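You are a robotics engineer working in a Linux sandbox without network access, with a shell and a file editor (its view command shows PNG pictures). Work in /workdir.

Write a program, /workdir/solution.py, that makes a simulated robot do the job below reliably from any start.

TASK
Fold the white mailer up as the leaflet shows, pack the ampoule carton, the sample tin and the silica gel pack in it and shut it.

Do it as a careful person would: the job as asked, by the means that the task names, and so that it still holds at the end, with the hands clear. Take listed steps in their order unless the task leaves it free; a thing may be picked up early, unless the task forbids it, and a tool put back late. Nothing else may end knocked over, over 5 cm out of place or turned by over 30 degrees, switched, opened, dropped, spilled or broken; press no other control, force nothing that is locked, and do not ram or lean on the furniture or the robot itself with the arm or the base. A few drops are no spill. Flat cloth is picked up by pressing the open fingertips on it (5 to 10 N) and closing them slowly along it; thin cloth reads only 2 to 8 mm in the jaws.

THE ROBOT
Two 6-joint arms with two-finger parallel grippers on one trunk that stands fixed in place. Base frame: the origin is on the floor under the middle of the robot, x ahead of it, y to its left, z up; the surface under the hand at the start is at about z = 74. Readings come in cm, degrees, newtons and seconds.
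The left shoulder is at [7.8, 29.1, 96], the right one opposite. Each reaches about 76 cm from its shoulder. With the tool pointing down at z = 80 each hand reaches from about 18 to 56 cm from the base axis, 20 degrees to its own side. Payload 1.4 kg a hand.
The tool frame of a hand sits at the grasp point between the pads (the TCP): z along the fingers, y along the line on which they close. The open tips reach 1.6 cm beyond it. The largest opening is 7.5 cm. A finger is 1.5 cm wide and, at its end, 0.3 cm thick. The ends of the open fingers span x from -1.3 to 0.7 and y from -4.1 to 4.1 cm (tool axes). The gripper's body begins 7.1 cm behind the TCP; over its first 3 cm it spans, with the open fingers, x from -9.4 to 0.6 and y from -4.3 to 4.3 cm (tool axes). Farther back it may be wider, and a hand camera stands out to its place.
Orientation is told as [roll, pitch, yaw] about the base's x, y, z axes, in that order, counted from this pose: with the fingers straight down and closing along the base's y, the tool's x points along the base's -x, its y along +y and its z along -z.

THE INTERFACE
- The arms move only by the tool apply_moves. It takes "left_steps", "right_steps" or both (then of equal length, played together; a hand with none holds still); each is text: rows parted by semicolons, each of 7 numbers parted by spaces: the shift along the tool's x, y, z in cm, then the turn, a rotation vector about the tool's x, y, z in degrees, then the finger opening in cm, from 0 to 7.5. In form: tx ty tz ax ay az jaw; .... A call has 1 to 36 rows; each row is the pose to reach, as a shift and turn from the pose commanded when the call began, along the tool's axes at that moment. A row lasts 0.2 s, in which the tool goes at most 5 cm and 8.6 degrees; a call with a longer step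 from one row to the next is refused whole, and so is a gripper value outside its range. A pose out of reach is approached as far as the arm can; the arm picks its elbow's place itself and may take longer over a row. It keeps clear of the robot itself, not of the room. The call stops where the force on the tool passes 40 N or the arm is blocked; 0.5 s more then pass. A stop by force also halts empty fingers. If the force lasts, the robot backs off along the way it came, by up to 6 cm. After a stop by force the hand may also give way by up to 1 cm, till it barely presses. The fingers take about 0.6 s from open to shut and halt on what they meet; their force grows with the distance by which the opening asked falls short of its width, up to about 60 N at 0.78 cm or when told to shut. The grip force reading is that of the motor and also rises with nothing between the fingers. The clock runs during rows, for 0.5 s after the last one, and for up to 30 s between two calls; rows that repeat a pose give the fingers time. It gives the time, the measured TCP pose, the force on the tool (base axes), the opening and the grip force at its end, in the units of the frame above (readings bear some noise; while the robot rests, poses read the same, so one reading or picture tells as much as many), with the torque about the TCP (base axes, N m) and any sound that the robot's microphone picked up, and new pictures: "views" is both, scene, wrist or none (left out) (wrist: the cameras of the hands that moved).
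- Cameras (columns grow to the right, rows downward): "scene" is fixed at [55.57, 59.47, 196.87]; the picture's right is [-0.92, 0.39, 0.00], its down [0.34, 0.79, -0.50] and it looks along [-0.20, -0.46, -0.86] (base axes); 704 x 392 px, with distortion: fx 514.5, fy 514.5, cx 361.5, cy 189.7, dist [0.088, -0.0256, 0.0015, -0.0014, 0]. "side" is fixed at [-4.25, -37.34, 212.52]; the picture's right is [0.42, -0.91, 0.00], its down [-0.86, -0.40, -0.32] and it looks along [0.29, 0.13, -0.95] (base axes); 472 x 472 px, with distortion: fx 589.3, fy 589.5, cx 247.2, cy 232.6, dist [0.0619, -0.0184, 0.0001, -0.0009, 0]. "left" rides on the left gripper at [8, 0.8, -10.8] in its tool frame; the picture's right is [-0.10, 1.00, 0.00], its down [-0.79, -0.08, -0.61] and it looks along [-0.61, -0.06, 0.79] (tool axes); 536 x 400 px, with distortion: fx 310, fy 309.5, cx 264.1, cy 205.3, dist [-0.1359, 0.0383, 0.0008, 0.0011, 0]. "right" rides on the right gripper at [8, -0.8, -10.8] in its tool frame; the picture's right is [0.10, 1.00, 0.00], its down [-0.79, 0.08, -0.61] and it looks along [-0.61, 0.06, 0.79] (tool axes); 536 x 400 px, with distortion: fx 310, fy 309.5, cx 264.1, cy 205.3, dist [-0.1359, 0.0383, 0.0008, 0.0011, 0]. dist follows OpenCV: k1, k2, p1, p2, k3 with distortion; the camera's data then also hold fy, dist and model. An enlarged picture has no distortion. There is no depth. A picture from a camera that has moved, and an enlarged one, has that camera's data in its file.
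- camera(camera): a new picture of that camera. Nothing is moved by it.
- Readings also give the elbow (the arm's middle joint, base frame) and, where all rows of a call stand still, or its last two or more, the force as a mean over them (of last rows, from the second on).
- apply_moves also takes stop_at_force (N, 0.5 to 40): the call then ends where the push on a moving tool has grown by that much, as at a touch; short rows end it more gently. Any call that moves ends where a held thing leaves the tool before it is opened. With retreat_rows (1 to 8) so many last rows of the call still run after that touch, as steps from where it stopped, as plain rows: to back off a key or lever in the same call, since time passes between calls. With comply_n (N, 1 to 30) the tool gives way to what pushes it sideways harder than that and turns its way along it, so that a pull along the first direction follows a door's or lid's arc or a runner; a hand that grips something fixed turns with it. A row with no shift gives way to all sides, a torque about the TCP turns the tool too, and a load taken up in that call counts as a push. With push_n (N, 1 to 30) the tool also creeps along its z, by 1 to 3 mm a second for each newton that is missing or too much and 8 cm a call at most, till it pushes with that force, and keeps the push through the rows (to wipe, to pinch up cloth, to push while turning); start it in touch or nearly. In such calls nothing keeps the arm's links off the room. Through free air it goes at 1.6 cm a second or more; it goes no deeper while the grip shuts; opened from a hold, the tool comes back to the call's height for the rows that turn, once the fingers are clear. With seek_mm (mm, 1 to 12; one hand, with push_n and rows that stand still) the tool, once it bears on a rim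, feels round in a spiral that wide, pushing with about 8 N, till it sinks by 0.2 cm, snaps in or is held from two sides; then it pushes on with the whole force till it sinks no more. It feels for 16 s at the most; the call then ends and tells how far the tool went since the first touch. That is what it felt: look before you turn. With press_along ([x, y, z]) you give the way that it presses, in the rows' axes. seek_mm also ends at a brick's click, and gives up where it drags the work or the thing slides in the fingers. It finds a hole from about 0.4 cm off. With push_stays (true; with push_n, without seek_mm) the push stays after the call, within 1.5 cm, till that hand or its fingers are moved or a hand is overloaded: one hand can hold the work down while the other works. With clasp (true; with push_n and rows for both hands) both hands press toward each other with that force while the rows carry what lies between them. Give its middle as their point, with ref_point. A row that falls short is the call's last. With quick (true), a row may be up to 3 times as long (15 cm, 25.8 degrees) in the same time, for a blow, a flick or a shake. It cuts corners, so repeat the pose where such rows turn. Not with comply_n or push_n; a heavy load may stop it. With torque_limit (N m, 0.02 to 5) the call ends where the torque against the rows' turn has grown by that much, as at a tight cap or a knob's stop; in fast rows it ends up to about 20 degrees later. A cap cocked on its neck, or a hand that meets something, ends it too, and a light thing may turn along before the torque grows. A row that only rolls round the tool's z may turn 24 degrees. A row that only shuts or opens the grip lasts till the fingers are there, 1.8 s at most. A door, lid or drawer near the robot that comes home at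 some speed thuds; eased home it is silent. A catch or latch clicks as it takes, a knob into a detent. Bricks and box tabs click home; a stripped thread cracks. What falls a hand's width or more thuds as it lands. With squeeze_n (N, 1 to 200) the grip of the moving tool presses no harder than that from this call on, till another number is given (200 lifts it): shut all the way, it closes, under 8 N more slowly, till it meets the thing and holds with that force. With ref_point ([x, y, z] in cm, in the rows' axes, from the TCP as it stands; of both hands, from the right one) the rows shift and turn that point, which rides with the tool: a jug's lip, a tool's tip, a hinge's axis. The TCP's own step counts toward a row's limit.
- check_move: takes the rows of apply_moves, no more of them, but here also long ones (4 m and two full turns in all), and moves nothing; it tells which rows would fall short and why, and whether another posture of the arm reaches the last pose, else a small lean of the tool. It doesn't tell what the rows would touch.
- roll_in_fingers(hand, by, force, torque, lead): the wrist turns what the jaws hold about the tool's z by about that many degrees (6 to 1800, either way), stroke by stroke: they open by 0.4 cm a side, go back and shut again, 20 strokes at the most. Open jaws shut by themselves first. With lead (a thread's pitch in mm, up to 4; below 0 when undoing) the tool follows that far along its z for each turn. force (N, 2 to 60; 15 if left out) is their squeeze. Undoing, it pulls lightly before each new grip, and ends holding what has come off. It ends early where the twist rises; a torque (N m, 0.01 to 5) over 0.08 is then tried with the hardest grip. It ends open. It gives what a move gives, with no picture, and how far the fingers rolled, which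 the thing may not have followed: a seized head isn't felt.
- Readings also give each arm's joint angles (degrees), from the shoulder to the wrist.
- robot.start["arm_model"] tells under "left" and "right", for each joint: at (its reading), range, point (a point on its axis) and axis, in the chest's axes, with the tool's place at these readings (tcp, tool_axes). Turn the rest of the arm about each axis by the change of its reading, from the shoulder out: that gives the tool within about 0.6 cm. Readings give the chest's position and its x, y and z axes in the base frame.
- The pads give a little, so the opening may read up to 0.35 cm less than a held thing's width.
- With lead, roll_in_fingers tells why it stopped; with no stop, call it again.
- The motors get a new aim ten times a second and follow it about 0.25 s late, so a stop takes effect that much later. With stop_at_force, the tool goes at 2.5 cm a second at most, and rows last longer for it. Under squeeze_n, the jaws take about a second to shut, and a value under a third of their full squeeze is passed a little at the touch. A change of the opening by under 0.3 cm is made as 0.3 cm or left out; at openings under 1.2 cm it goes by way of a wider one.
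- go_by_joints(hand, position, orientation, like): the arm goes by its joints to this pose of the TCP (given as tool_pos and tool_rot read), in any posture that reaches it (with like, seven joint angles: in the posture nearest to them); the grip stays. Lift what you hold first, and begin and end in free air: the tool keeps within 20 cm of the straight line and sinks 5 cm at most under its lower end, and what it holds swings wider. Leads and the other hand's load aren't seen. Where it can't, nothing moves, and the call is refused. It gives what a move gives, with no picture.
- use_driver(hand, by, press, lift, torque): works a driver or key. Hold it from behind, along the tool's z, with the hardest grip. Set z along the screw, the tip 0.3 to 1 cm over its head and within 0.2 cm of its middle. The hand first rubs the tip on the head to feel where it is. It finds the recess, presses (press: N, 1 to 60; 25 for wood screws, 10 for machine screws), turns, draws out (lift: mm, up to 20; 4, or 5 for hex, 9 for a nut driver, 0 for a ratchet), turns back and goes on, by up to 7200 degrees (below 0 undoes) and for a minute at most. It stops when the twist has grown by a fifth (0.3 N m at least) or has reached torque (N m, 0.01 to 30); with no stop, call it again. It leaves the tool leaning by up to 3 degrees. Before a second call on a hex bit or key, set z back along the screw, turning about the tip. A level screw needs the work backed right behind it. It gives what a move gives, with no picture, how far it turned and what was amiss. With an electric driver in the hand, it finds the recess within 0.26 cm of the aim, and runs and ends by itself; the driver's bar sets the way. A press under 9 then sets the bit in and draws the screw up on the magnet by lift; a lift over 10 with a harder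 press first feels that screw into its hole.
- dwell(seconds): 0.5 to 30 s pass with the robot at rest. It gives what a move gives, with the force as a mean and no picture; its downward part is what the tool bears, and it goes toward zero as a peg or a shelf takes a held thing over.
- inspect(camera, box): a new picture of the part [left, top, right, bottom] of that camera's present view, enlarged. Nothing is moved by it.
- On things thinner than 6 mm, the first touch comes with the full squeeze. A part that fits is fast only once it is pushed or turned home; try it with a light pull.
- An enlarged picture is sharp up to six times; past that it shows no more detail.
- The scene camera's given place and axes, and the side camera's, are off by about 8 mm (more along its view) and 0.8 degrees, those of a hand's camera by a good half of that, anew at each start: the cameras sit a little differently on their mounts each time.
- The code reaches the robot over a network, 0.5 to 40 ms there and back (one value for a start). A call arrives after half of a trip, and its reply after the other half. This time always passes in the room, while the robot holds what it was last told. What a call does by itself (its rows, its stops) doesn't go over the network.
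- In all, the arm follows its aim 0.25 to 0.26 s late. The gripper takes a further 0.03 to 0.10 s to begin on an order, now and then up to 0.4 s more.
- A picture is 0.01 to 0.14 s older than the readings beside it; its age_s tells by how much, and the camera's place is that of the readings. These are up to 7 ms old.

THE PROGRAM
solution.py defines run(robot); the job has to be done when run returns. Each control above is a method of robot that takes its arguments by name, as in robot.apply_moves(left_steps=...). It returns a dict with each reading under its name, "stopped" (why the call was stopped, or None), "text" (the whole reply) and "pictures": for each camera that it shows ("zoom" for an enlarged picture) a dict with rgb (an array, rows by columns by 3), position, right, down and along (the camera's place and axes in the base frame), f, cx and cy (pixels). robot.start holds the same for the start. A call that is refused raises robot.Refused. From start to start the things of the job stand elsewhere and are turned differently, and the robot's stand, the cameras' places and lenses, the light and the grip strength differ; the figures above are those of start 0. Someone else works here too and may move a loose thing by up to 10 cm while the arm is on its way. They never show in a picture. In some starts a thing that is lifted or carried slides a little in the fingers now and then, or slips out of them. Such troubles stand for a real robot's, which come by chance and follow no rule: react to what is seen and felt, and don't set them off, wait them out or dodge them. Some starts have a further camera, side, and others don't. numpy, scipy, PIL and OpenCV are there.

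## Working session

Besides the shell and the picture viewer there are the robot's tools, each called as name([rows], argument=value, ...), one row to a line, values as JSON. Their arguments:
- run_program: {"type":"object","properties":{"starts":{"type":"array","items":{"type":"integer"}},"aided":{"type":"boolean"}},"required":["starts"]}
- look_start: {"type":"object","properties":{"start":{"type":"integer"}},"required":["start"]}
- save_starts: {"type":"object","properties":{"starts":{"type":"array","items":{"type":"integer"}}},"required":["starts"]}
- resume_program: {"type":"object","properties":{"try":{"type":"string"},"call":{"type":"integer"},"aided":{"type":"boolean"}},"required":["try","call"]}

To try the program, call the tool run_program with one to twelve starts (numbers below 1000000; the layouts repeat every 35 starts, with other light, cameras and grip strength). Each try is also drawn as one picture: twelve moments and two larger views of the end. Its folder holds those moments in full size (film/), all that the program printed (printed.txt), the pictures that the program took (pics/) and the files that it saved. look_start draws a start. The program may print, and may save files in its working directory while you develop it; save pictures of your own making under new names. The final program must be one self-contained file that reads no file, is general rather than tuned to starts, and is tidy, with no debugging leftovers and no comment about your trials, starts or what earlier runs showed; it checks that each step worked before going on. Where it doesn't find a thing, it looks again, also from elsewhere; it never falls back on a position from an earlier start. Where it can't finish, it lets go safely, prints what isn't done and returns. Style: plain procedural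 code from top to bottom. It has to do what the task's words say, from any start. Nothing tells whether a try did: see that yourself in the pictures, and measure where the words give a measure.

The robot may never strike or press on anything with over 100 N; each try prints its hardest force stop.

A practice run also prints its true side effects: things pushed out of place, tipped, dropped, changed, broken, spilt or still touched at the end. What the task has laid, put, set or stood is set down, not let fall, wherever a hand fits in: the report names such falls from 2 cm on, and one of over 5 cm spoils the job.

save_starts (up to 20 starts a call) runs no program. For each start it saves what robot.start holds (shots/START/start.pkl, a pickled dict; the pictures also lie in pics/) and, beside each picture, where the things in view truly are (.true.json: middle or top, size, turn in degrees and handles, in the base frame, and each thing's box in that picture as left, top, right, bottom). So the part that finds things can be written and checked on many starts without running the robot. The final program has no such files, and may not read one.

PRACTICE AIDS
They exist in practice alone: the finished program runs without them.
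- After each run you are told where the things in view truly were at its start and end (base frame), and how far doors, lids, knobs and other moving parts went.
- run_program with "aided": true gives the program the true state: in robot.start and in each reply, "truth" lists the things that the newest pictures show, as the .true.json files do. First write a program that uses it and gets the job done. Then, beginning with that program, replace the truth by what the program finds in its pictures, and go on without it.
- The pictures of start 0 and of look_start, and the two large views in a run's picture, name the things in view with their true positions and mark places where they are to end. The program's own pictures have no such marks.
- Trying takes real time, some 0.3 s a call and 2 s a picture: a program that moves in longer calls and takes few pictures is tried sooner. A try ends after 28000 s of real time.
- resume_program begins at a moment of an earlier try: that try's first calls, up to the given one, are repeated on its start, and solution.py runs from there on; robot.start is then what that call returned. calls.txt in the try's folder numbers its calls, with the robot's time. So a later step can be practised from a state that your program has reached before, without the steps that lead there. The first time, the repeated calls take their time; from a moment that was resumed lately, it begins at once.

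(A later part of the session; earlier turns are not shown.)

```bash
cd /workdir && cat src/survey.py
```

```text
# ---------------------------------------------------------------- finding the mailer's place and creases
NAMES = list(PANELS)
GRID = 20  # cells per cm in the map of the flat blank


def lineage(name):
    return [name] + lineage(PANELS[name][0]) if name else []


def make_map():
    """For each cell of the flat blank the number of its panel, or -1."""
    cells = np.full((64 * GRID, 64 * GRID), -1, np.int16)
    for number, panel in enumerate(PANELS.values()):
        cv2.fillPoly(cells, [np.round(((np.array(panel[3]) + 32) * GRID - 0.5) * 8).astype(np.int32)], number, shift=3)
    return cells


def panel_at(points):
    cell = np.clip((points[..., :2] + 32) * GRID, 0, 64 * GRID - 1).astype(int)
    return PANEL_MAP[cell[..., 1], cell[..., 0]]


def make_rims():
    """Points on the panels' rims: panel number, place on the flat blank, way off the panel, whether it is a cut edge."""
    rims = []
    for number, (name, panel) in enumerate(PANELS.items()):
        corners = np.array(panel[3])
        for a, b in zip(corners, np.roll(corners, -1, 0)):
            count = max(1, int(np.linalg.norm(b - a) / 0.45))
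            out = unit([b[1] - a[1], a[0] - b[0]])
            for p in a + np.outer((np.arange(count) + 0.5) / count, b - a):
                way = out if panel_at(p - 0.15 * out) == number else -out
                other = panel_at(p + 0.15 * way)
                joined = other >= 0 and (NAMES[other] == panel[0] or PANELS[NAMES[other]][0] == name)
                if not (abs(p[0]) > 22.8 and 1.9 < abs(p[1]) < 4.4):
                    rims.append((number, (*p, CARD / 2), (*way, 0), not joined))
    rims += [(0, (8.75 * sx + 0.24 * e, sy * y, CARD / 2), (-e, 0, 0), True)
             for sx in (1, -1) for sy in (1, -1) for y in (2.3, 2.8, 3.4, 4.0) for e in (1, -1)]
    return [np.array(column) for column in zip(*rims)]


PANEL_MAP = make_map()
RIM_PANEL, RIM_POINT, RIM_OUT, RIM_CUT = make_rims()
MOVES = np.array([[crease in lineage(name) for name in NAMES] for crease in NAMES])  # which panels a crease carries


def arm_balls(hand, q, jaw, camera=True):
    """Balls (x, y, z, radius) that together cover an arm."""
    p, rot, points, _ = true_chain(hand, q)
    tool = lambda *v: p + rot @ v
    wrist = tool(-4.4, 0, -16.6)
    motor = wrist + 7 * unit(points[4] - wrist)
    links = [(points[1], points[2], 6, 6), (points[2], points[3], 7, 5), (points[3], motor, 4.5, 4.5),
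             (motor, wrist, 4, 4), (wrist, tool(-4.4, 0, -10), 4, 4.5)]
    for s in (1, -1):
        links += [(tool(0, s * (jaw / 2 + 0.2), 1.2), tool(-2.6, s * (jaw / 2 + 0.8), -5), 0.8, 3.3),
                  (tool(-1.5, 3 * s, -7.5), tool(-7.5, 3 * s, -7.5), 2.3, 2.3)]
    if camera:
        links += [(tool(0, 0, -13), tool(8, 0, -12.3), 1.2, 1.2), (tool(8, 0, -12.3), tool(9, 0, -13), 2.2, 2.2)]
    return np.vstack([np.linspace([*a, ra], [*b, rb], 2 + int(2 * np.linalg.norm(b - a) / min(ra, rb)))
                      for a, b, ra, rb in links])


def prepare(shot, arms):
    """Add to a shot how white each pixel is, from 0 (as brown as the table) to 1 (card), and where the arms hide things."""
    image = cv2.GaussianBlur(shot["rgb"].astype(np.float32), (0, 0), 0.8) + 6
    brown, white = S["tints"][shot["name"]]
    shot["white"] = (np.log(image[..., 2] / image[..., 0]) - brown) / (white - brown)
    hidden = np.zeros(image.shape[:2], np.uint8)
    for hand, (q, jaw) in arms.items():
        balls = arm_balls(hand, q, jaw, hand != shot["name"])
        local = (balls[:, :3] - shot["pose"][0]) @ shot["pose"][1]
        for pixel, (x, y, z), radius in zip(project(shot, balls[:, :3])[0], local, balls[:, 3]):
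            if z > radius and x * x + y * y < 3 * z * z:
                cv2.circle(hidden, np.round(pixel).astype(int).tolist(), int(radius * shot["f"][0] / z), 1, -1)
    shot["hidden"] = hidden
    return shot


def placed_panels(box, angles):
    """The rotations and shifts that take each panel from the flat blank to the base frame."""
    origin, axes = box_frame(box)
    frames = panel_frames(angles)
    return np.array([axes @ frames[n][0] for n in NAMES]), np.array([origin + axes @ frames[n][1] for n in NAMES])


def card_along(eye, points, rots, shifts):
    """For rays from the eye through the points: how far before (below 0) or behind them card is first met."""
    way = points - eye
    start, local = np.einsum("kji,kj->ki", rots, eye - shifts), np.einsum("kji,nj->kni", rots, way)
    t = (CARD / 2 - start[:, 2:]) / (local[..., 2] + 1e-9)
    met = (t > 0) & (panel_at(start[:, None] + t[..., None] * local) == np.arange(len(rots))[:, None])
    return (np.where(met, t, 9).min(0) - 1) * np.linalg.norm(way, axis=1)


def rims_in(shot, pose, rots, shifts, chosen):
    """The chosen rim points at which white should turn to brown in a picture.

    Gives their numbers, places, pixels, outward directions in the picture and outward pixels per cm of movement."""
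    number = np.nonzero(chosen)[0]
    rot, cut = rots[RIM_PANEL[number]], RIM_CUT[number]
    points = np.einsum("nij,nj->ni", rot, RIM_POINT[number]) + shifts[RIM_PANEL[number]]
    out, view = np.einsum("nij,nj->ni", rot, RIM_OUT[number]), unit(pose[0] - points)
    facing = (rot[:, :, 2] * view).sum(1)
    points += rot[:, :, 2] * (np.sign(facing) * CARD / 2)[:, None] + out * np.where(cut, 0, 0.08)[:, None]
    pixels, inside = project(shot, points, pose)
    across = unit(cross(cross(out, rot[:, :, 2]), view) + 1e-9)
    across *= np.sign((across * out).sum(1, keepdims=True))
    keep = inside & (np.abs(facing) > 0.1)
    keep[keep] = shot["hidden"][pixels[keep, 1].astype(int), pixels[keep, 0].astype(int)] == 0
    keep[keep] = card_along(pose[0], points[keep] - 0.15 * across[keep], rots, shifts) > -0.3
    keep[keep] = ((cut & ((out * view).sum(1) > 0.3))[keep]
                  | (card_along(pose[0], points[keep] + 0.4 * across[keep], rots, shifts) > 50))
    number, points, pixels, across, along = (v[keep] for v in (number, points, pixels, across, cross(out, rot[:, :, 2])))
    tangent = unit(project(shot, points + 0.01 * along, pose)[0] - pixels + 1e-12)
    moved = (project(shot, points + 0.01 * across, pose)[0] - pixels) / 0.01
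    outward = unit(moved - tangent * (moved * tangent).sum(1, keepdims=True) + 1e-12)
    return number, points, pixels, outward, across * (moved * outward).sum(1, keepdims=True)


def edge_profiles(shot, pixels, outward, radius):
    """How clearly white turns to brown, from 0 to 1, at each whole pixel from -radius to radius along the outward way."""
    line = sample(shot["white"], pixels[:, None] + np.arange(-radius - 1.5, radius + 2)[None, :, None] * outward[:, None])
    drop = np.minimum(line[:, :-3], 1.1) - np.maximum(line[:, 3:], -0.1)
    return np.clip(drop - 0.1, 0, None) / (drop.clip(0.1) + 0.25) * np.clip(2.5 * line[:, :-3] - 0.75, 0, 1)


def search_place(shots, box, angles, chosen, reach):
    """The best place for the mailer within reach cm of box, judged by the chosen rim points."""
    rots, shifts = placed_panels(box, angles)
    steps = np.linspace(-reach, reach, 17)
    tries = np.stack(np.meshgrid(steps, steps, 4 * steps), -1).reshape(-1, 3)
    score = -((tries / (reach, reach, 4 * reach)) ** 2).sum(1)
    for shot in shots:
        _, points, pixels, outward, gain = (v[::2] for v in rims_in(shot, shot["pose"], rots, shifts, chosen))
        if len(points):
            scale = np.median(np.linalg.norm(gain, axis=1))
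            radius, slack = int(2 * reach * scale) + 2, max(1, int(reach / 12 * scale + 0.5))
            profiles = cv2.dilate(edge_profiles(shot, pixels, outward, radius).astype(np.float32), np.ones((1, 2 * slack + 1)))
            profiles[:, [0, -1]] = 0
            spin = np.radians((cross(Z, points - box_frame(box)[0]) * gain).sum(1))
            moved = np.clip(np.c_[gain[:, :2], spin] @ tries.T + radius + 0.5, 0, 2 * radius).astype(int)
            score += np.take_along_axis(profiles, moved, 1).sum(0)
    return box + tries[score.argmax()]


def search_crease(shots, box, angles, name, low, high, unsettled=()):
    """Angles of one crease and how well each fits the pictures."""
    chosen = ~MOVES[[NAMES.index(other) for other in unsettled]].any(0)[RIM_PANEL]
    tries, scores = np.arange(low, high + 0.1, 2.5), []
    for angle in tries:
        rots, shifts = placed_panels(box, {**angles, name: angle})
        score = 0
        for shot in shots:
            number, _, pixels, outward, gain = rims_in(shot, shot["pose"], rots, shifts, chosen)
            moving = MOVES[NAMES.index(name)][RIM_PANEL[number]]
            apart = pixels[moving, None] - pixels[~moving]
            scale = np.linalg.norm(gain[moving], axis=1, keepdims=True)
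            same_edge = ((np.abs((apart * outward[~moving]).sum(2)) < 2.5 + 0.15 * scale)
                         & (np.linalg.norm(apart, axis=2) < 3 + 0.4 * scale) & (outward[moving] @ outward[~moving].T > 0.8))
            fresh = ~moving
            fresh[moving] = ~same_edge.any(1)
            pixels, outward, gain = pixels[fresh], outward[fresh], gain[fresh]
            profiles = edge_profiles(shot, pixels, outward, 6)
            profiles *= np.abs(np.arange(-6, 7)) <= 1 + 0.15 * np.linalg.norm(gain, axis=1, keepdims=True)
            bare = sample(shot["white"], pixels - 5 * outward) < 0.25
            score += (profiles.max(1) - 0.12 - 0.3 * bare).sum() * (1 if shot["name"] in HANDS else 0.5)
        scores.append(score)
    return tries, np.array(scores)


def refine(shots, box, angles, doubt):
    """Fit the place and all creases closely. doubt tells how far each crease may be from its angle.

    Gives the place, the angles, and how many rim points of each panel were found and were in view."""
    count = 3 + len(NAMES)
    spread = np.r_[1, 1, 4, [doubt.get(name, 1.5) for name in NAMES]]
    for shot in shots:
        spread = np.r_[spread, np.repeat((0.1, 0.4) if shot["name"] in HANDS else (0.04, 0.01), 3) * (1 + shot.get("load", 0) / 8)]
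    spread[3], change = 1e-3, np.zeros(len(spread))
    for tolerance in (0.35, 0.25, 0.15, 0.1):
        now = {name: angles.get(name, 0) + change[3 + i] for i, name in enumerate(NAMES)}
        rots, shifts = placed_panels(box + change[:3], now)
        hinges = np.einsum("kij,kj->ki", rots, [(*panel[1], CARD / 2) for panel in PANELS.values()]) + shifts
        axes = np.einsum("kij,kj->ki", rots, [(*panel[2], 0) for panel in PANELS.values()])
        rows, offsets, panels, seen = [], [], [], []
        for i, shot in enumerate(shots):
            own = slice(count + 6 * i, count + 6 * i + 6)
            pose = nudged(shot["pose"], change[own])
            number, points, pixels, outward, gain = rims_in(shot, pose, rots, shifts, RIM_PANEL >= 0)
            scale = np.linalg.norm(gain, axis=1, keepdims=True)
            profiles = edge_profiles(shot, pixels, outward, 16)
            best = (profiles * np.exp(-0.5 * (np.arange(-15.9, 17) / (1 + 2 * tolerance * scale)) ** 2)).argmax(1)
            around = np.clip(best[:, None] + np.arange(-2, 3), 0, 32)
            mass = np.take_along_axis(profiles, around, 1) ** 2 + 1e-9
            clear = mass[:, 2] > 0.06
            gain, jac = gain / scale, np.zeros((len(points), len(spread)))
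            jac[:, :2], jac[:, 2] = gain[:, :2], np.radians((cross(Z, points - box_frame(box)[0]) * gain).sum(1))
            jac[:, 3:count] = (np.radians((cross(axes[:, None], points - hinges[:, None]) * gain).sum(2))
                               * MOVES[:, RIM_PANEL[number]]).T
            jac[:, own] = np.c_[-gain, -np.radians(cross(points - pose[0], gain))]
            rows.append(jac[clear])
            offsets.append((((mass * around).sum(1) / mass.sum(1) - 16) / scale[:, 0])[clear])
            panels.append(RIM_PANEL[number][clear])
            seen.append(RIM_PANEL[number])
        jac, offsets, panels, seen = np.vstack(rows), *map(np.concatenate, (offsets, panels, seen))
        step = np.zeros(len(spread))
        for _ in range(5):
            weight = 1 / (1 + ((offsets - jac @ step) / tolerance) ** 2) ** 2 / 0.25 ** 2
            normal = jac.T @ (jac * weight[:, None]) + np.diag(1 / spread ** 2)
            step = np.linalg.solve(normal, jac.T @ (weight * offsets) - change / spread ** 2)
        change += step
    found = np.bincount(panels[np.abs(offsets - jac @ step) < 0.15], minlength=len(NAMES))
    return dict(box=box + change[:3], angles={name: angles.get(name, 0) + change[3 + i] for i, name in enumerate(NAMES)},
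                found=dict(zip(NAMES, found)), seen=dict(zip(NAMES, np.bincount(seen, minlength=len(NAMES)))),
                spread=np.sqrt(np.diag(np.linalg.inv(normal)))[:3])


def fit_mailer(shots, box, angles, ranges, reach=1.5):
    """Find the mailer near box. ranges holds (low, high) for the creases that may have moved far from their angles."""
    angles = dict(angles)
    steady = ~MOVES[[NAMES.index(name) for name in ranges]].any(0)[RIM_PANEL]
    while reach > 0.5:
        box = search_place(shots, box, angles, steady, reach)
        reach *= 0.35
    order = sorted(ranges, key=NAMES.index)
    for i, name in enumerate(order):
        tries, scores = search_crease(shots, box, angles, name, *ranges[name], order[i + 1:])
        angles[name] = tries[(scores - np.minimum(np.abs(tries - angles[name]) / 6, 4)).argmax()]
    return refine(shots, box, angles, {name: 5 if abs(angles.get(name, 0)) > 3 else 1 for name in NAMES})


def zoom_on(points, margin=3.0):
    """An enlarged picture of these points from the scene camera."""
    scene = S["scene"]
    pixels = project(scene, points)[0]
    margin *= scene["f"][0] / np.linalg.norm(points[0] - scene["pose"][0])
    size = np.array(scene["rgb"].shape[1::-1])
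    low = np.clip(pixels.min(0) - margin, 0, size - 30)
    return look("scene", [*low, *np.clip(pixels.max(0) + margin, low + 30, size)])


def survey(ranges=None):
    """Bring S["box"] and S["angles"] up to date.

    ranges holds (least, likely, most) for each crease that may have moved far."""
    angles = {**S["angles"], **{name: likely for name, (_, likely, _) in (ranges or {}).items()}}
    ranges = {name: (low, high) for name, (low, _, high) in (ranges or {}).items()}
    arms = {hand: (read_joints(hand), S["reply"][hand + "_width"]) for hand in HANDS}
    shots = [prepare(look(hand), arms) for hand in HANDS]
    for reach in (1.5, 5, 12):
        rots, shifts = placed_panels(S["box"], angles)
        rim = np.einsum("nij,nj->ni", rots[RIM_PANEL], RIM_POINT) + shifts[RIM_PANEL]
        views = shots + [prepare(zoom_on(rim, reach + 1), arms)]
        fit = fit_mailer(views, S["box"], angles, ranges, reach)
        found, seen = sum(fit["found"].values()), sum(fit["seen"].values())
        if found > max(60, 0.4 * seen) and (fit["spread"] < (0.2, 0.2, 1.0)).all():
            S.update(box=fit["box"], angles=fit["angles"], fit=fit)
            return
    raise Trouble("the mailer is not where it was and cannot be made out")
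```

```bash
cd /workdir && cat src/fold.py src/lid.py src/steps.py
```

```text
# ---------------------------------------------------------------- folding the tray
def lift_wing():
    """Bend the left lid wing up by its edge, so that a finger can get under the blank there."""
    hold("right", 1, 17.5, att(118, 35), 22)
    holding = meant_pose("right")
    rot, jaw, inward, radius = att(90, 20, -14), 3, V(1, 0, 0), 5.67
    corners = tip_corners(rot, jaw)
    lowest = corners[corners[:, 2] < corners[:, 2].min() + 0.3]
    edge = W(-13.88, 19.2, 0) - Z * corners[:, 2].min() - inward * (lowest @ inward).max()

    def at(angle, overlap, up=0):
        a = np.radians(angle)
        return edge + (radius * (1 - np.cos(a)) + overlap) * inward + (radius * np.sin(a) + up) * Z, rot, jaw

    def countering(newtons):
        return (*holding[:3], holding[3] - newtons * inward)

    swing("left", *at(0, -0.35, 6))
    move({"left": [at(0, -0.35, 0.8)]})
    move({"left": [at(0, -0.35, -0.25)]}, step=0.3)
    edge = edge + (tip_pose("left")[0] - edge)[2] * Z
    move({"left": [at(0, -0.35, -0.05), at(0, 3.4, 0.07)], "right": [countering(0), countering(6)]}, step=0.4)
    move({"left": [at(0, 3.4, 0.97)]}, step=0.12)
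    move({"left": [at(angle, 3.4, 0.1) for angle in np.linspace(15, 34, 4)]}, step=0.35)
    move({"left": [at(34, -2.2), at(0, -1, 1)], "right": [countering(0)]}, step=1.2)
    move({"left": [at(0, -1, 0.1)]}, step=0.3)
    move({"left": [at(0, 2, 0.15), at(15, 2.2, -0.2), at(30, 2, -0.6), at(45, 1.4, -1)], "right": [countering(3)]}, step=0.5)
    move({"left": [at(angle, 0.9, -1.3) for angle in (55, 62, 70)], "right": [countering(0)]}, step=0.7)
    shift("left", V(-5, 0, 0), V(-7, 0, 2), step=1)
    let_up("right", 5)


def under_lid(crease, angle):
    """The left hand's pose under the lid when all beyond a crease has been lifted by this angle."""
    rot = keyed([0, 90, 130], [(95, 12, -56), (80, 0, -50), (80, 5, -35)])(angle)
    p = against("lid", {crease: angle}, -6.6, 18.5, rot) + V(np.interp(angle, [0, 20, 50], [-2.6, -1.3, 0]), 0, 0)
    return np.r_[p[:2], max(p[2], TABLE + 0.9)], rot, 0


def slip_under_wing():
    rot = under_lid("back", 0)[1]
    swing("left", W(-19, 18.5, 6), rot, 0)
    move({"left": [(W(-17, 18.5, 3), rot, 0), (W(-14.5, 18.5, 0.7), rot, 0), (W(-11, 18.5, 0.7), rot, 0)]}, step=1)


def crease_front():
    """Pin the front wall and lift the rest of the blank, so that the wall stays up far enough for a finger."""
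    hold("right", 0, -9, att(168, 22), jaw=4.2)
    slip_under_wing()
    move({"left": [under_lid("base", angle) for angle in (2, 6, 12, 20)]}, step=0.7)
    move({"left": [under_lid("base", angle) for angle in np.linspace(28, 60, 5)]}, step=1.5)
    move({"left": [under_lid("base", angle) for angle in (50, 40, 30, 20, 10, 2)]}, step=2)
    shift("left", V(-7, 0, 0), V(-11, 0, 6), step=2)
    let_up("right", 5)


def fold_back():
    """Fold the back wall far over, so that it springs back upright. The holding hand bends the lid back meanwhile."""
    hold("right", 3, -3, att(125, 22, -27), 22)
    slip_under_wing()
    move({"left": [under_lid("back", angle) for angle in (2, 6, 12, 20, 30, 45)]}, step=0.8)
    move({"left": [under_lid("back", angle) for angle in np.linspace(55, 110, 7)]}, step=1.5)

    def at(angle, newtons, ahead=0, y=11.3, rot=att(5, 15, -32)):
        return contact("back", {"back": angle}, -4.5, y, rot), rot, 0, newtons * normal("back", {"back": angle + ahead})

    move({"left": [at(111, 3, 0, 14.5, att(42, 8, -36)), at(113, 5)]}, step=0.7)
    move({"left": [at(125, 6), at(135, 9)]}, step=0.4)
    for knot in ((145, 18, 5), (151, 22, 5), (156, 26), (160, 29), (162, 30)):
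        if np.linalg.norm(force("left")) < 31:
            move({"left": [at(*knot)] * 2}, step=0.3)
    move({"left": [at(*knot) for knot in ((152, 8, 5), (140, 5, 5), (130, 3), (115, 2), (100, 0), (80, 0))]}, step=0.6)
    shift("left", V(-14, 2, -1))
    move({"left": [(W(-22, 0, 12), att(45, 20, -10), 0)]})
    let_up("right", 7)


def fold_front():
    """Get a finger under the front wall and fold it far over, so that it springs back upright."""
    hold("right", 5.5, 2, att(180, 25, -4), above=8)

    def at(angle, newtons=0, ahead=0, deeper=0):
        rot = keyed([17, 85, 150, 170], [(176, 14, -17), (174, 26, -15), (171, 34, -8), (171, 32, -4)], -1)(angle)
        p = against("front", {"front": angle}, -4.5, -np.interp(angle, [100, 140], [11, 11.5]), rot) + V(0, deeper, 0)
        return p, rot, 0, newtons * normal("front", {"front": angle + ahead})

    rot = at(0)[1]
    swing("left", W(-10, -12, 11), att(4, 14, 8), 0)
    move({"left": [(W(-4.5, -13.4, 8), rot, 0), (W(-4.5, -13.4, 3), rot, 0)]})
    if S["angles"]["front"] < 45:
        move({"left": [(W(-4.5, -13.2, 0.5), rot, 0)]}, step=1)
        move({"left": [(W(-4.5, -11.5, 0.5), rot, 0), (W(-4.5, -10, 0.6), rot, 0), at(30, deeper=1.8), at(45, deeper=1.5)]},
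             step=0.4)
    move({"left": [at(60, 5), at(75, 5)]}, step=0.6)
    survey({"front": (20, max(70, S["angles"]["front"]), 95)})
    move({"left": [at(angle, 5) for angle in (90, 105, 120, 135)]}, step=0.6)
    for knot in ((145, 13, 10), (153, 17, 10), (158, 20, 5), (162, 23)):
        if np.linalg.norm(force("left")) < 29:
            move({"left": [at(*knot)] * 2}, step=0.3)
    move({"left": [at(*knot) for knot in ((152, 8, 5), (140, 5, 5), (120, 3), (100, 1), (85,), (75,))]}, step=0.6)
    shift("left", V(0, -2.5, 0), V(-3, -3, 7))
    let_up("right", 9)


# The hand's attitudes while an ear is at -45, 25, 95, 128 and 160 degrees, told as for the right hand.
EAR_ATTITUDES = {
    "back ear R": [(0, -45, -2), (30, -4, 29), (38, 0, 33), (48, 6, 35), (48, 14, 42)],
    "back ear L": [(95, 4, 52), (83, 18, 47), (74, 23, 33), (60, 23, 32), (52, 20, 35)],
    "front ear R": [(39, 11, 0), (45, 11, 5), (130, 27, 16), (149, 39, 26), (179, 35, 17)],
    "front ear L": [(22, 2, 12), (52, 18, 25), (96, 36, 36), (150, 39, 23), (180, 35, 17)]}


def fold_ear(side, wall):
    hand, name = hand_on(side), named(wall + " ear", side)
    first = min(S["angles"][name] - 4, 40)

    def at(angle, gap=0):
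        angles = {**S["angles"], name: angle}
        rot = keyed([-45, 25, 95, 128, 160], EAR_ATTITUDES[name], side)(angle)
        y = np.interp(angle, [-45, 25, 95, 140], [7.8 if name == "back ear L" else 9.6, 8.4 if wall == "back" else 9, 9.3, 8.3])
        p = (against if angle < 100 else contact)(name, angles, 13.4 * side, y if wall == "back" else -y, rot)
        return p - gap * normal(name, angles), rot, 0

    p, rot, _ = at(first, 1.1)
    way = -5 * rot[:, 2] if wall == "back" else V(2 * side, 0, 4.5)
    swing(hand, W(22 * side, 0, 11), att(75, 5, 25, side), 0)
    swing(hand, p + 1.7 * way + Z, rot, 0)
    move({hand: [(p + way, rot, 0), (p, rot, 0), at(first, 0.2)]}, step=1.2)
    move({hand: [at(angle) for angle in np.linspace(first, 145, 13)[1:]]}, step=0.8)
    move({hand: [at(160)] * 2}, step=0.4)
    move({hand: [at(angle) for angle in np.linspace(160, 72, 6)[1:]]}, step=1.2)
    shift(hand, V(2 * side, 0, 1), V(7 * side, 0, 7))


def pin_base(side):
    """Hold the base down from inside with the hand of this side."""
    if side > 0:
        hold("right", 5.5, 2, att(180, 25, -4), 18, above=9)
    else:
        hold("left", -4.5, -0.5, att(0, 25), 16, above=9)


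def fold_ears(side):
    """Fold the back ear and the front ear of one side far over, so that they stay in."""
    pin_base(-side)
    for wall in ("back", "front"):
        if S["angles"][named(wall + " ear", side)] < 62:
            fold_ear(side, wall)
    let_up(hand_on(-side), 9)


def straighten_walls():
    """Folding the ears leans the front and back walls outward; push them upright again."""
    pin_base(-1)

    def front(angle, newtons=0):
        rot = att(176, 20, -15)
        return against("front", {"front": angle}, 5, -10.5, rot), rot, 0, newtons * normal("front", {"front": angle})

    def back(angle, newtons=0):
        rot = att(0, -45, 5)
        return contact("back", {"back": angle}, 8, 9.3, rot), rot, 0, newtons * normal("back", {"back": angle})

    p, rot = front(58)[:2]
    swing("right", p + 7 * Z, rot, 0)
    move({"right": [front(58), front(68)]})
    move({"right": [front(85, 2), front(97, 5), front(97, 5), front(85, 1), front(72)]}, step=0.4)
    move({"right": [(p + 7 * Z, rot, 0)]})
    p, rot = back(55)[:2]
    swing("right", W(22, 0, 10), att(60, 0, 20), 0)
    swing("right", p + V(12, 0, 5), rot, 0)
    move({"right": [(p + V(6, 0, 0), rot, 0), back(55), back(68)]}, step=1.2)
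    move({"right": [back(85, 3), back(97, 7), back(97, 7), back(85, 1), back(70)]}, step=0.4)
    move({"right": [(p + V(6, 0, 0), rot, 0), (p + V(12, 0, 5), rot, 0)]})
    swing("right", W(22, 0, 12), att(70, 5, 20), 0)
    let_up("left", 9)


def front_grip(side, angle, jaw=0, up=0):
    """The pose in which a hand has the front wall between its fingers while the wall stands at this angle."""
    return W(*on_panel("front", {"front": angle}, 2.5 * side, -9.4 - up)), turn(V(1, 0, 0), 90 - angle) @ att(180, 33, 0, side), jaw


def tilt_front(side, start, end):
    """Turn the front wall, which the hand of this side grips, from one angle to another."""
    hand = hand_on(side)
    p, rot, jaw, push = meant_pose(hand)
    p = p + front_grip(side, end)[0] - front_grip(side, start)[0]
    move({hand: [(p, turn(V(1, 0, 0), start - end) @ rot, jaw, push)]}, step=0.3)
    S["angles"]["front"] = end


def pinch(hand, pose):
    """Come down astride a wall and shut the jaws on it. pose(jaw, up) gives the hand's pose."""
    swing(hand, *pose(3.5, 7.5))
    before = S["box"]
    survey()
    if np.abs((S["box"] - before) / (2, 2, 6)).max() > 1:
        raise Trouble("the mailer has been moved")
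    move({hand: [pose(3.5, 6), pose(3.5, 0)]}, step=1.2)
    move({hand: [pose(0, 0)] * 3})
    if not 0.1 < S["reply"][hand + "_width"] < 0.7:
        raise Trouble("the %s hand did not get hold of the card" % hand)


def raise_side(side, first):
    """Lift the tray a little by its front wall, slide a finger under the side flap and stand the outer wall up."""
    hand, holder, wall = hand_on(side), hand_on(-side), named("wall", side)
    front = S["angles"]["front"]
    pinch(holder, lambda jaw, up: front_grip(-side, front, jaw, up))
    survey()
    attitude = keyed([0, 45, 90], [(90, 8, 52), (90, 14, 50), (90, 22, 42)], side)
    p, rot, jaw, _ = meant_pose(holder)

    def low(x, y, z):
        return W(x * side, y, z), attitude(0), 0

    def at(angle):
        push = np.interp(angle, [20, 40], [2, 4]) * normal(wall, {wall: angle})
        return contact(wall, {wall: angle}, 14.7 * side, -2, attitude(angle)), attitude(angle), 0, push

    swing(hand, *low(26, -3, 7))
    move({hand: [low(25.5, -3, 2), low(24.5, -3, 1)], holder: [(p, rot, jaw), (p + 2.5 * Z, rot, jaw)]}, step=1)
    move({hand: [low(22, -3, 1), low(21.8, -3, 2)]}, step=0.7)
    move({hand: [low(21.6, -3, 2.6)], holder: [(p, rot, jaw, -5 * Z)]}, step=0.4)
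    if first:
        tilt_front(-side, front, 78)
    press(holder, 16)
    S["angles"].update({named("top", side): 6, named("inner", side): 5})
    survey({wall: (-5, 7, 20)})
    if on_panel(named("inner", side), S["angles"], 22.9 * side, 0)[2] < 1.2:
        raise Trouble("the finger did not get under the side flap")
    move({hand: [low(20.8, -2.5, 4.3), low(19.5, -2.5, 5.6), low(17.5, -2.5, 5.6)]}, step=0.7)
    move({hand: [low(15.8, -2, 3.2), at(26)]}, step=0.8)
    move({hand: [at(angle) for angle in (35, 45, 60, 75, 90)]}, step=0.5)
    S["angles"].update({named("front ear", side): 90, named("back ear", side): 90, named("top", side): 5})
    survey({wall: (30, 88, 92)})
    if S["angles"][wall] < 72:
        raise Trouble("the side wall did not come up")
    tilt_front(-side, 78 if first else front, 88)


def stand_back_wall(side):
    """Take the free back ear of this side between the fingers and pull the back wall upright by it."""
    hand, name = hand_on(side), named("back ear", side)
    wall, ear = S["angles"]["back"], S["angles"][name]

    def at(angle, ear_angle, jaw, up=0, newtons=0):
        rot = turn(V(1, 0, 0), angle - 90) @ att(90, 25, 0, side)
        p = W(*on_panel(name, {"back": angle, name: ear_angle}, 12.6 * side, 9.6))
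        return p - up * rot[:, 2], rot, jaw, -newtons * Z

    swing(hand, *at(wall, ear, 3.5, 8)[:3])
    move({hand: [at(wall, ear, 3.5)]}, step=1.2)
    move({hand: [at(wall, ear + 6, 0)] * 3})
    move({hand: [at(86, ear + 6, 0, 0, 1)] * 2 + [at(91, ear + 6, 0, 0, 3)] * 2}, step=0.3)
    unpinch(hand)


def seat_side(side, heights):
    """Squeeze the double wall and drag it down, once from each height, until its tabs click into their slots."""
    hand, rot, clicks = hand_on(side), att(90, 30, 0, side), S["clicks"]
    for x, z in heights:
        move({hand: [(W(x * side, -0.7, z), rot, 2.5)]}, step=0.5)
        set_jaw(hand, 0.8)
        move({hand: [(W(8.95 * side, -0.7, max(1.1, z - 1.1)), rot, 0.8, -10 * Z)] * 2}, step=0.3)
        set_jaw(hand, 2.5)
        if S["clicks"] > clicks:
            break
    set_jaw(hand, 3)
    move({hand: [(W(8.95 * side, -0.7, 9), rot, 3)]}, step=1.5)


def fold_side(side):
    """Stand a side wall up, roll its inner wall over the ears and seat it."""
    hand, holder = hand_on(side), hand_on(-side)
    wall, top, inner = (named(panel, side) for panel in ("wall", "top", "inner"))
    first, clicks = S["angles"][named("wall", -side)] < 70, S["clicks"]
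    raise_side(side, first)
    attitude = keyed([0, 45, 90, 130, 180], [(90, 22, 42), (90, 22, 40), (90, 25, 28), (90, 28, 14), (90, 30, 2)], side)

    def at(rolled):
        angles, rot = {wall: 90, top: min(rolled, 80), inner: max(rolled - 80, 0)}, attitude(rolled)
        x = np.interp(rolled, [45, 90, 120, 155], [18.8, 19.3, 19.85, 22]) * side
        span = np.interp(rolled, [40, 75, 180], [11.5, 9.6, 9.45]) - side * on_panel(inner, angles, x, 0, -CARD / 2)[0]
        jaw = max(0, span / abs(rot[:, 1] @ V(1, 0, 0)))
        push = np.interp(rolled, [0, 20, 75, 120], [4, 5, 4, 0]) * normal(inner, angles)
        return contact(inner, angles, x, -0.7, rot, jaw, finger=side), rot, jaw, push

    move({hand: [(contact(inner, {wall: 90, top: 10}, x * side, -1.3, attitude(0)), attitude(0), 0,
                  4 * normal(wall, {wall: 90})) for x in (16.6, 18.8)]}, step=0.6)
    move({hand: [at(rolled) for rolled in np.r_[np.linspace(22.5, 75, 6), np.linspace(84, 120, 5)]]}, step=0.6)
    if first:
        unpinch(holder)
        stand_back_wall(-side)
    move({hand: [at(rolled) for rolled in np.linspace(128, 160, 5)]}, step=0.6)
    if not first:
        unpinch(holder)
    seat_side(side, [(8.6, 1.4)] + [(8.95, 2.6)] * 3)
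    S["seated"][side] = S["clicks"] > clicks
    S["angles"].update({"back": 89, "front": 88, top: 81})
# ---------------------------------------------------------------- shutting the lid
def tray_grip(jaw=0, up=0):
    return W(-4, -5.9, 4.3 + up), att(180, 42, 0, -1), jaw


def hold_tray(goal):
    """Take the tray by its front wall with the left hand, bring it to goal and hold it down there."""
    pinch("left", tray_grip)
    start, path = S["box"], []
    for part in np.linspace(0, 1, 5):
        S["box"] = start + part * (goal - start)
        path.append(tray_grip(0, 0.3))
    move({"left": path + [tray_grip()]}, step=1)
    press("left", 10)
    survey()


def stand_lid():
    """Push the lid from behind until it stays nearly upright."""
    rot, first = att(0, -50), S["angles"]["lid"]

    def at(angle):
        return against("lid", {"back": 89, "lid": angle}, 6, 18.5, rot), rot, 0

    swing("right", W(22, 2, 14), att(40, -10, 10), 0)
    swing("right", at(first - 10)[0] + V(12, 0, 3), rot, 0)
    if first < -22:
        move({"right": [(at(first - 10)[0] + V(6, 0, 0), rot, 0), at(first - 10)]}, step=1.5)
        move({"right": [at(angle) for angle in np.linspace(first, 2, 5)]}, step=0.8)
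        move({"right": [at(-22)]}, step=1)
        shift("right", V(10, 0, 0))
    survey({"lid": (-40, -15, 20)})


def wing_pose(side, angle, lid, gap=0):
    """The hand's pose while it folds a wing: one finger pushes the wing, the other waits behind the lid."""
    name, rot = named("wing", side), att(3, -55, 0, side)
    angles = {"back": 90, "lid": lid + np.interp(angle, [0, 20, 80], [0, 6, 0]) * (side > 0), name: angle}
    radius, y = np.interp(angle, [60, 130], [4.2, 3.5]), np.interp(angle, [100, 162], [17.8, 17.2])
    jaw = max(0, radius * np.sin(np.radians(angle)) + np.interp(angle, [0, 60, 100, 125], [0, 1.8, 1.8, 0.7]))
    if angle <= 90:
        p = against(name, angles, (8.21 + radius) * side, y, rot) + rot[:, 1] * side * jaw / 2
    else:
        p = contact(name, angles, (8.21 + radius) * side, y, rot, jaw, finger=-side)
    return p + gap * side * rot[:, 1], rot, jaw


def fold_wing(side, lid):
    """Fold a wing flat against the lid and squeeze both. Tells whether the jaws have two layers of card."""
    hand = hand_on(side)
    p, rot, _ = wing_pose(side, 0, lid - 6, 1.2)
    swing(hand, p + V(6 * side, 0, 2), rot, 0)
    move({hand: [(p, rot, 0)]}, step=1.5)
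    move({hand: [wing_pose(side, angle, lid) for angle in np.linspace(0, 90, 7)]}, step=0.8)
    move({hand: [wing_pose(side, angle, lid) for angle in (105, 120, 135, 150, 162)]}, step=0.6)
    S["angles"].update({named("wing", side): 172, "lid": lid})
    return set_jaw(hand, 0.3) > 0.5


def leave_wing(side):
    hand = hand_on(side)
    set_jaw(hand, 2)
    move({hand: [wing_pose(side, angle, -1) for angle in (135, 115, 95, 80)]}, step=1)
    shift(hand, V(7 * side, 0, 3))
    S["angles"][named("wing", side)] = 97


def astride(lid, tuck, radius, wider=0, newtons=0, lean=25):
    """The left hand's pose with one finger on the tuck flap, radius from its crease, and the other behind the lid."""
    angles, tilt = {"back": 90, "lid": lid, "tuck": tuck}, np.interp(lid, [12, 55], [0, 38])
    across, face = turn(X, tilt) @ Y, panel_frames(angles)["lid"][0][:, 2]
    rot = turn(V(1, 0, 0), tilt) @ att(180, lean, 0, -1)
    finger = B(contact("tuck", angles, -1, 23.84 + radius, rot, 1, finger=-1)) - across / 2
    to_crease = on_panel("lid", angles, 0, 23.84, -CARD / 2) - finger
    jaw = max(0, max(to_crease @ across, to_crease @ face / (across @ face)) + wider)
    return W(*(finger + across * jaw / 2)), rot, jaw, newtons * normal("tuck", angles)


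def fold_tuck():
    """Fold the tuck flap well past square and keep it so between the left hand's fingers."""
    def at(tuck, newtons, wider=0):
        return astride(0.9 * newtons * np.cos(np.radians(tuck)), tuck, 4.4, wider, newtons, np.interp(tuck, [30, 110], [45, 25]))

    p, rot = at(0, 0)[:2]
    swing("left", p + V(-10, 1.5, -1), rot, 0)
    move({"left": [(p + V(-6, 1.5, 1), rot, 0), (p + V(0, 1.5, 0), rot, 0)]}, step=1.5)
    knots = ((0, 0), (12, 6), (30, 8), (45, 8), (60, 8), (75, 8, 1), (90, 8, 1.5), (102, 7, 1.5), (112, 6, 1.2))
    move({"left": [at(*knot) for knot in knots]}, step=0.6)
    move({"left": [astride(0, tuck, 4.2) for tuck in (118, 126, 126)]}, step=0.6)


def brace_pose(x, gap, up=0):
    rot = att(95, -7, 50)
    return contact("back", {"back": 90}, x, 9.3, rot) + V(0, gap, up), rot, 0


def shut_lid():
    """Fold both wings and the tuck flap, lead them into the tray and press the lid down."""
    hold_tray(np.array([35.0, 0.0, -88.0]))
    stand_lid()
    if not fold_wing(1, min(S["angles"]["lid"] + 4, 0)):
        raise Trouble("the right wing did not fold")
    move({"right": [(*wing_pose(1, 162, -1)[:2], 0)] * 2}, step=0.5)
    unpinch("left")
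    move({"left": [(W(-20, -4, 13), *meant_pose("left")[1:3])]})
    survey({"lid": (-15, -1, 15)})
    if not fold_wing(-1, -1):
        raise Trouble("the left wing did not fold")
    leave_wing(-1)
    survey({"wing L": (40, 91, 115)})
    fold_tuck()
    survey({"tuck": (20, 121, 135)})
    if S["angles"]["tuck"] < 100:
        raise Trouble("the tuck flap did not fold")
    leave_wing(1)
    swing("right", W(20, 6, 12), att(50, -20, 25), 0)
    swing("right", *brace_pose(13, 2, 2))
    survey({"wing R": (60, 115, 140)})
    move({"right": [brace_pose(8, 1.5), brace_pose(3, 1.2)]}, step=1.5)
    move({"right": [brace_pose(3, -0.2)]}, step=0.4)
    knots = ((10, 126, 4.2), (22, 126, 4), (35, 126, 3.8), (48, 126, 3.6), (55, 126, 3.5), (62, 126, 3.4),
             (69, 126, 3.2), (71, 110, 2.8), (71, 100, 2.6))
    move({"left": [astride(*knot) for knot in knots]}, step=0.6)
    rot = turn(V(1, 0, 0), 25) @ att(180, 25, 0, -1)

    def on_lid(angle, newtons=0):
        return contact("lid", {"back": 90, "lid": angle}, 0, 21.6, rot, 6, finger=1), rot, 6, -newtons * Z

    move({"left": [on_lid(71)]}, step=0.5)
    move({"left": [on_lid(78, 2), on_lid(86, 4), on_lid(91, 6), on_lid(92, 10), on_lid(92, 10)]}, step=0.4)
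    move({"left": [on_lid(85), on_lid(70)]}, step=1)
    shift("left", 7 * Z)
    shift("right", V(0, 1.5, 0), V(10, 2, 3))
    swing("right", W(22, 2, 13), att(90, 10, 25), 0)
    S["angles"].update({"back": 91, "tuck": 88, "wing L": 91, "wing R": 100})
# ---------------------------------------------------------------- the job
def until(done, step, ranges, what, tries=3):
    """Do a step, again if need be, until the pictures show it done.

    ranges holds (least, meant, most) for the angle of each crease that the step may bend."""
    for _ in range(tries):
        if done(S["angles"]):
            return
        before = dict(S["angles"])
        try:
            step()
            take_stock(ranges)
        except Trouble as trouble:
            print("%s: %s" % (what, trouble))
            back_off()
            take_stock({name: (low, before[name], high) for name, (low, _, high) in ranges.items()})
    if not done(S["angles"]):
        raise Trouble(what + " did not succeed")


def fold_walls():
    until(lambda a: a["wing L"] > 18, lift_wing, {"wing L": (0, 28, 60)}, "lifting the lid wing")
    until(lambda a: a["front"] > 11, crease_front, {"front": (0, 16, 40)}, "creasing the front wall")
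    until(lambda a: a["back"] > 76, fold_back,
          {"back": (0, 87, 100), "lid": (-50, -33, 10), "back ear L": (-60, -33, 0), "back ear R": (-60, -42, 0)},
          "folding the back wall")
    until(lambda a: a["front"] > 79, fold_front,
          {"front": (0, 86, 100), "front ear L": (-60, -33, 0), "front ear R": (-60, -33, 0)}, "folding the front wall")


def fold_all_ears():
    for side in (-1, 1):
        ears = [named("front ear", side), named("back ear", side)]
        until(lambda a: min(a[ear] for ear in ears) > 62, lambda: fold_ears(side),
              {"front": (62, 79, 92), "back": (62, 77, 92), **dict.fromkeys(ears, (-60, 79, 100))},
              "folding the %s ears in" % hand_on(side))
    until(lambda a: min(a["front"], a["back"]) > 77, straighten_walls, {"front": (62, 85, 92), "back": (62, 83, 92)},
          "standing the walls upright")


def fold_sides():
    for side in (1, -1):
        wall, top, inner = (named(panel, side) for panel in ("wall", "top", "inner"))
        until(lambda a: S["seated"].get(side) or (a[wall] > 80 and a[top] + a[inner] > 150), lambda: fold_side(side),
              {wall: (0, 90, 92), inner: (0, 98, 100)}, "folding the %s side" % hand_on(side))


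def shut():
    until(lambda a: a["back"] + a["lid"] > 175, shut_lid, {"lid": (-40, 91, 95)}, "shutting the lid")
```

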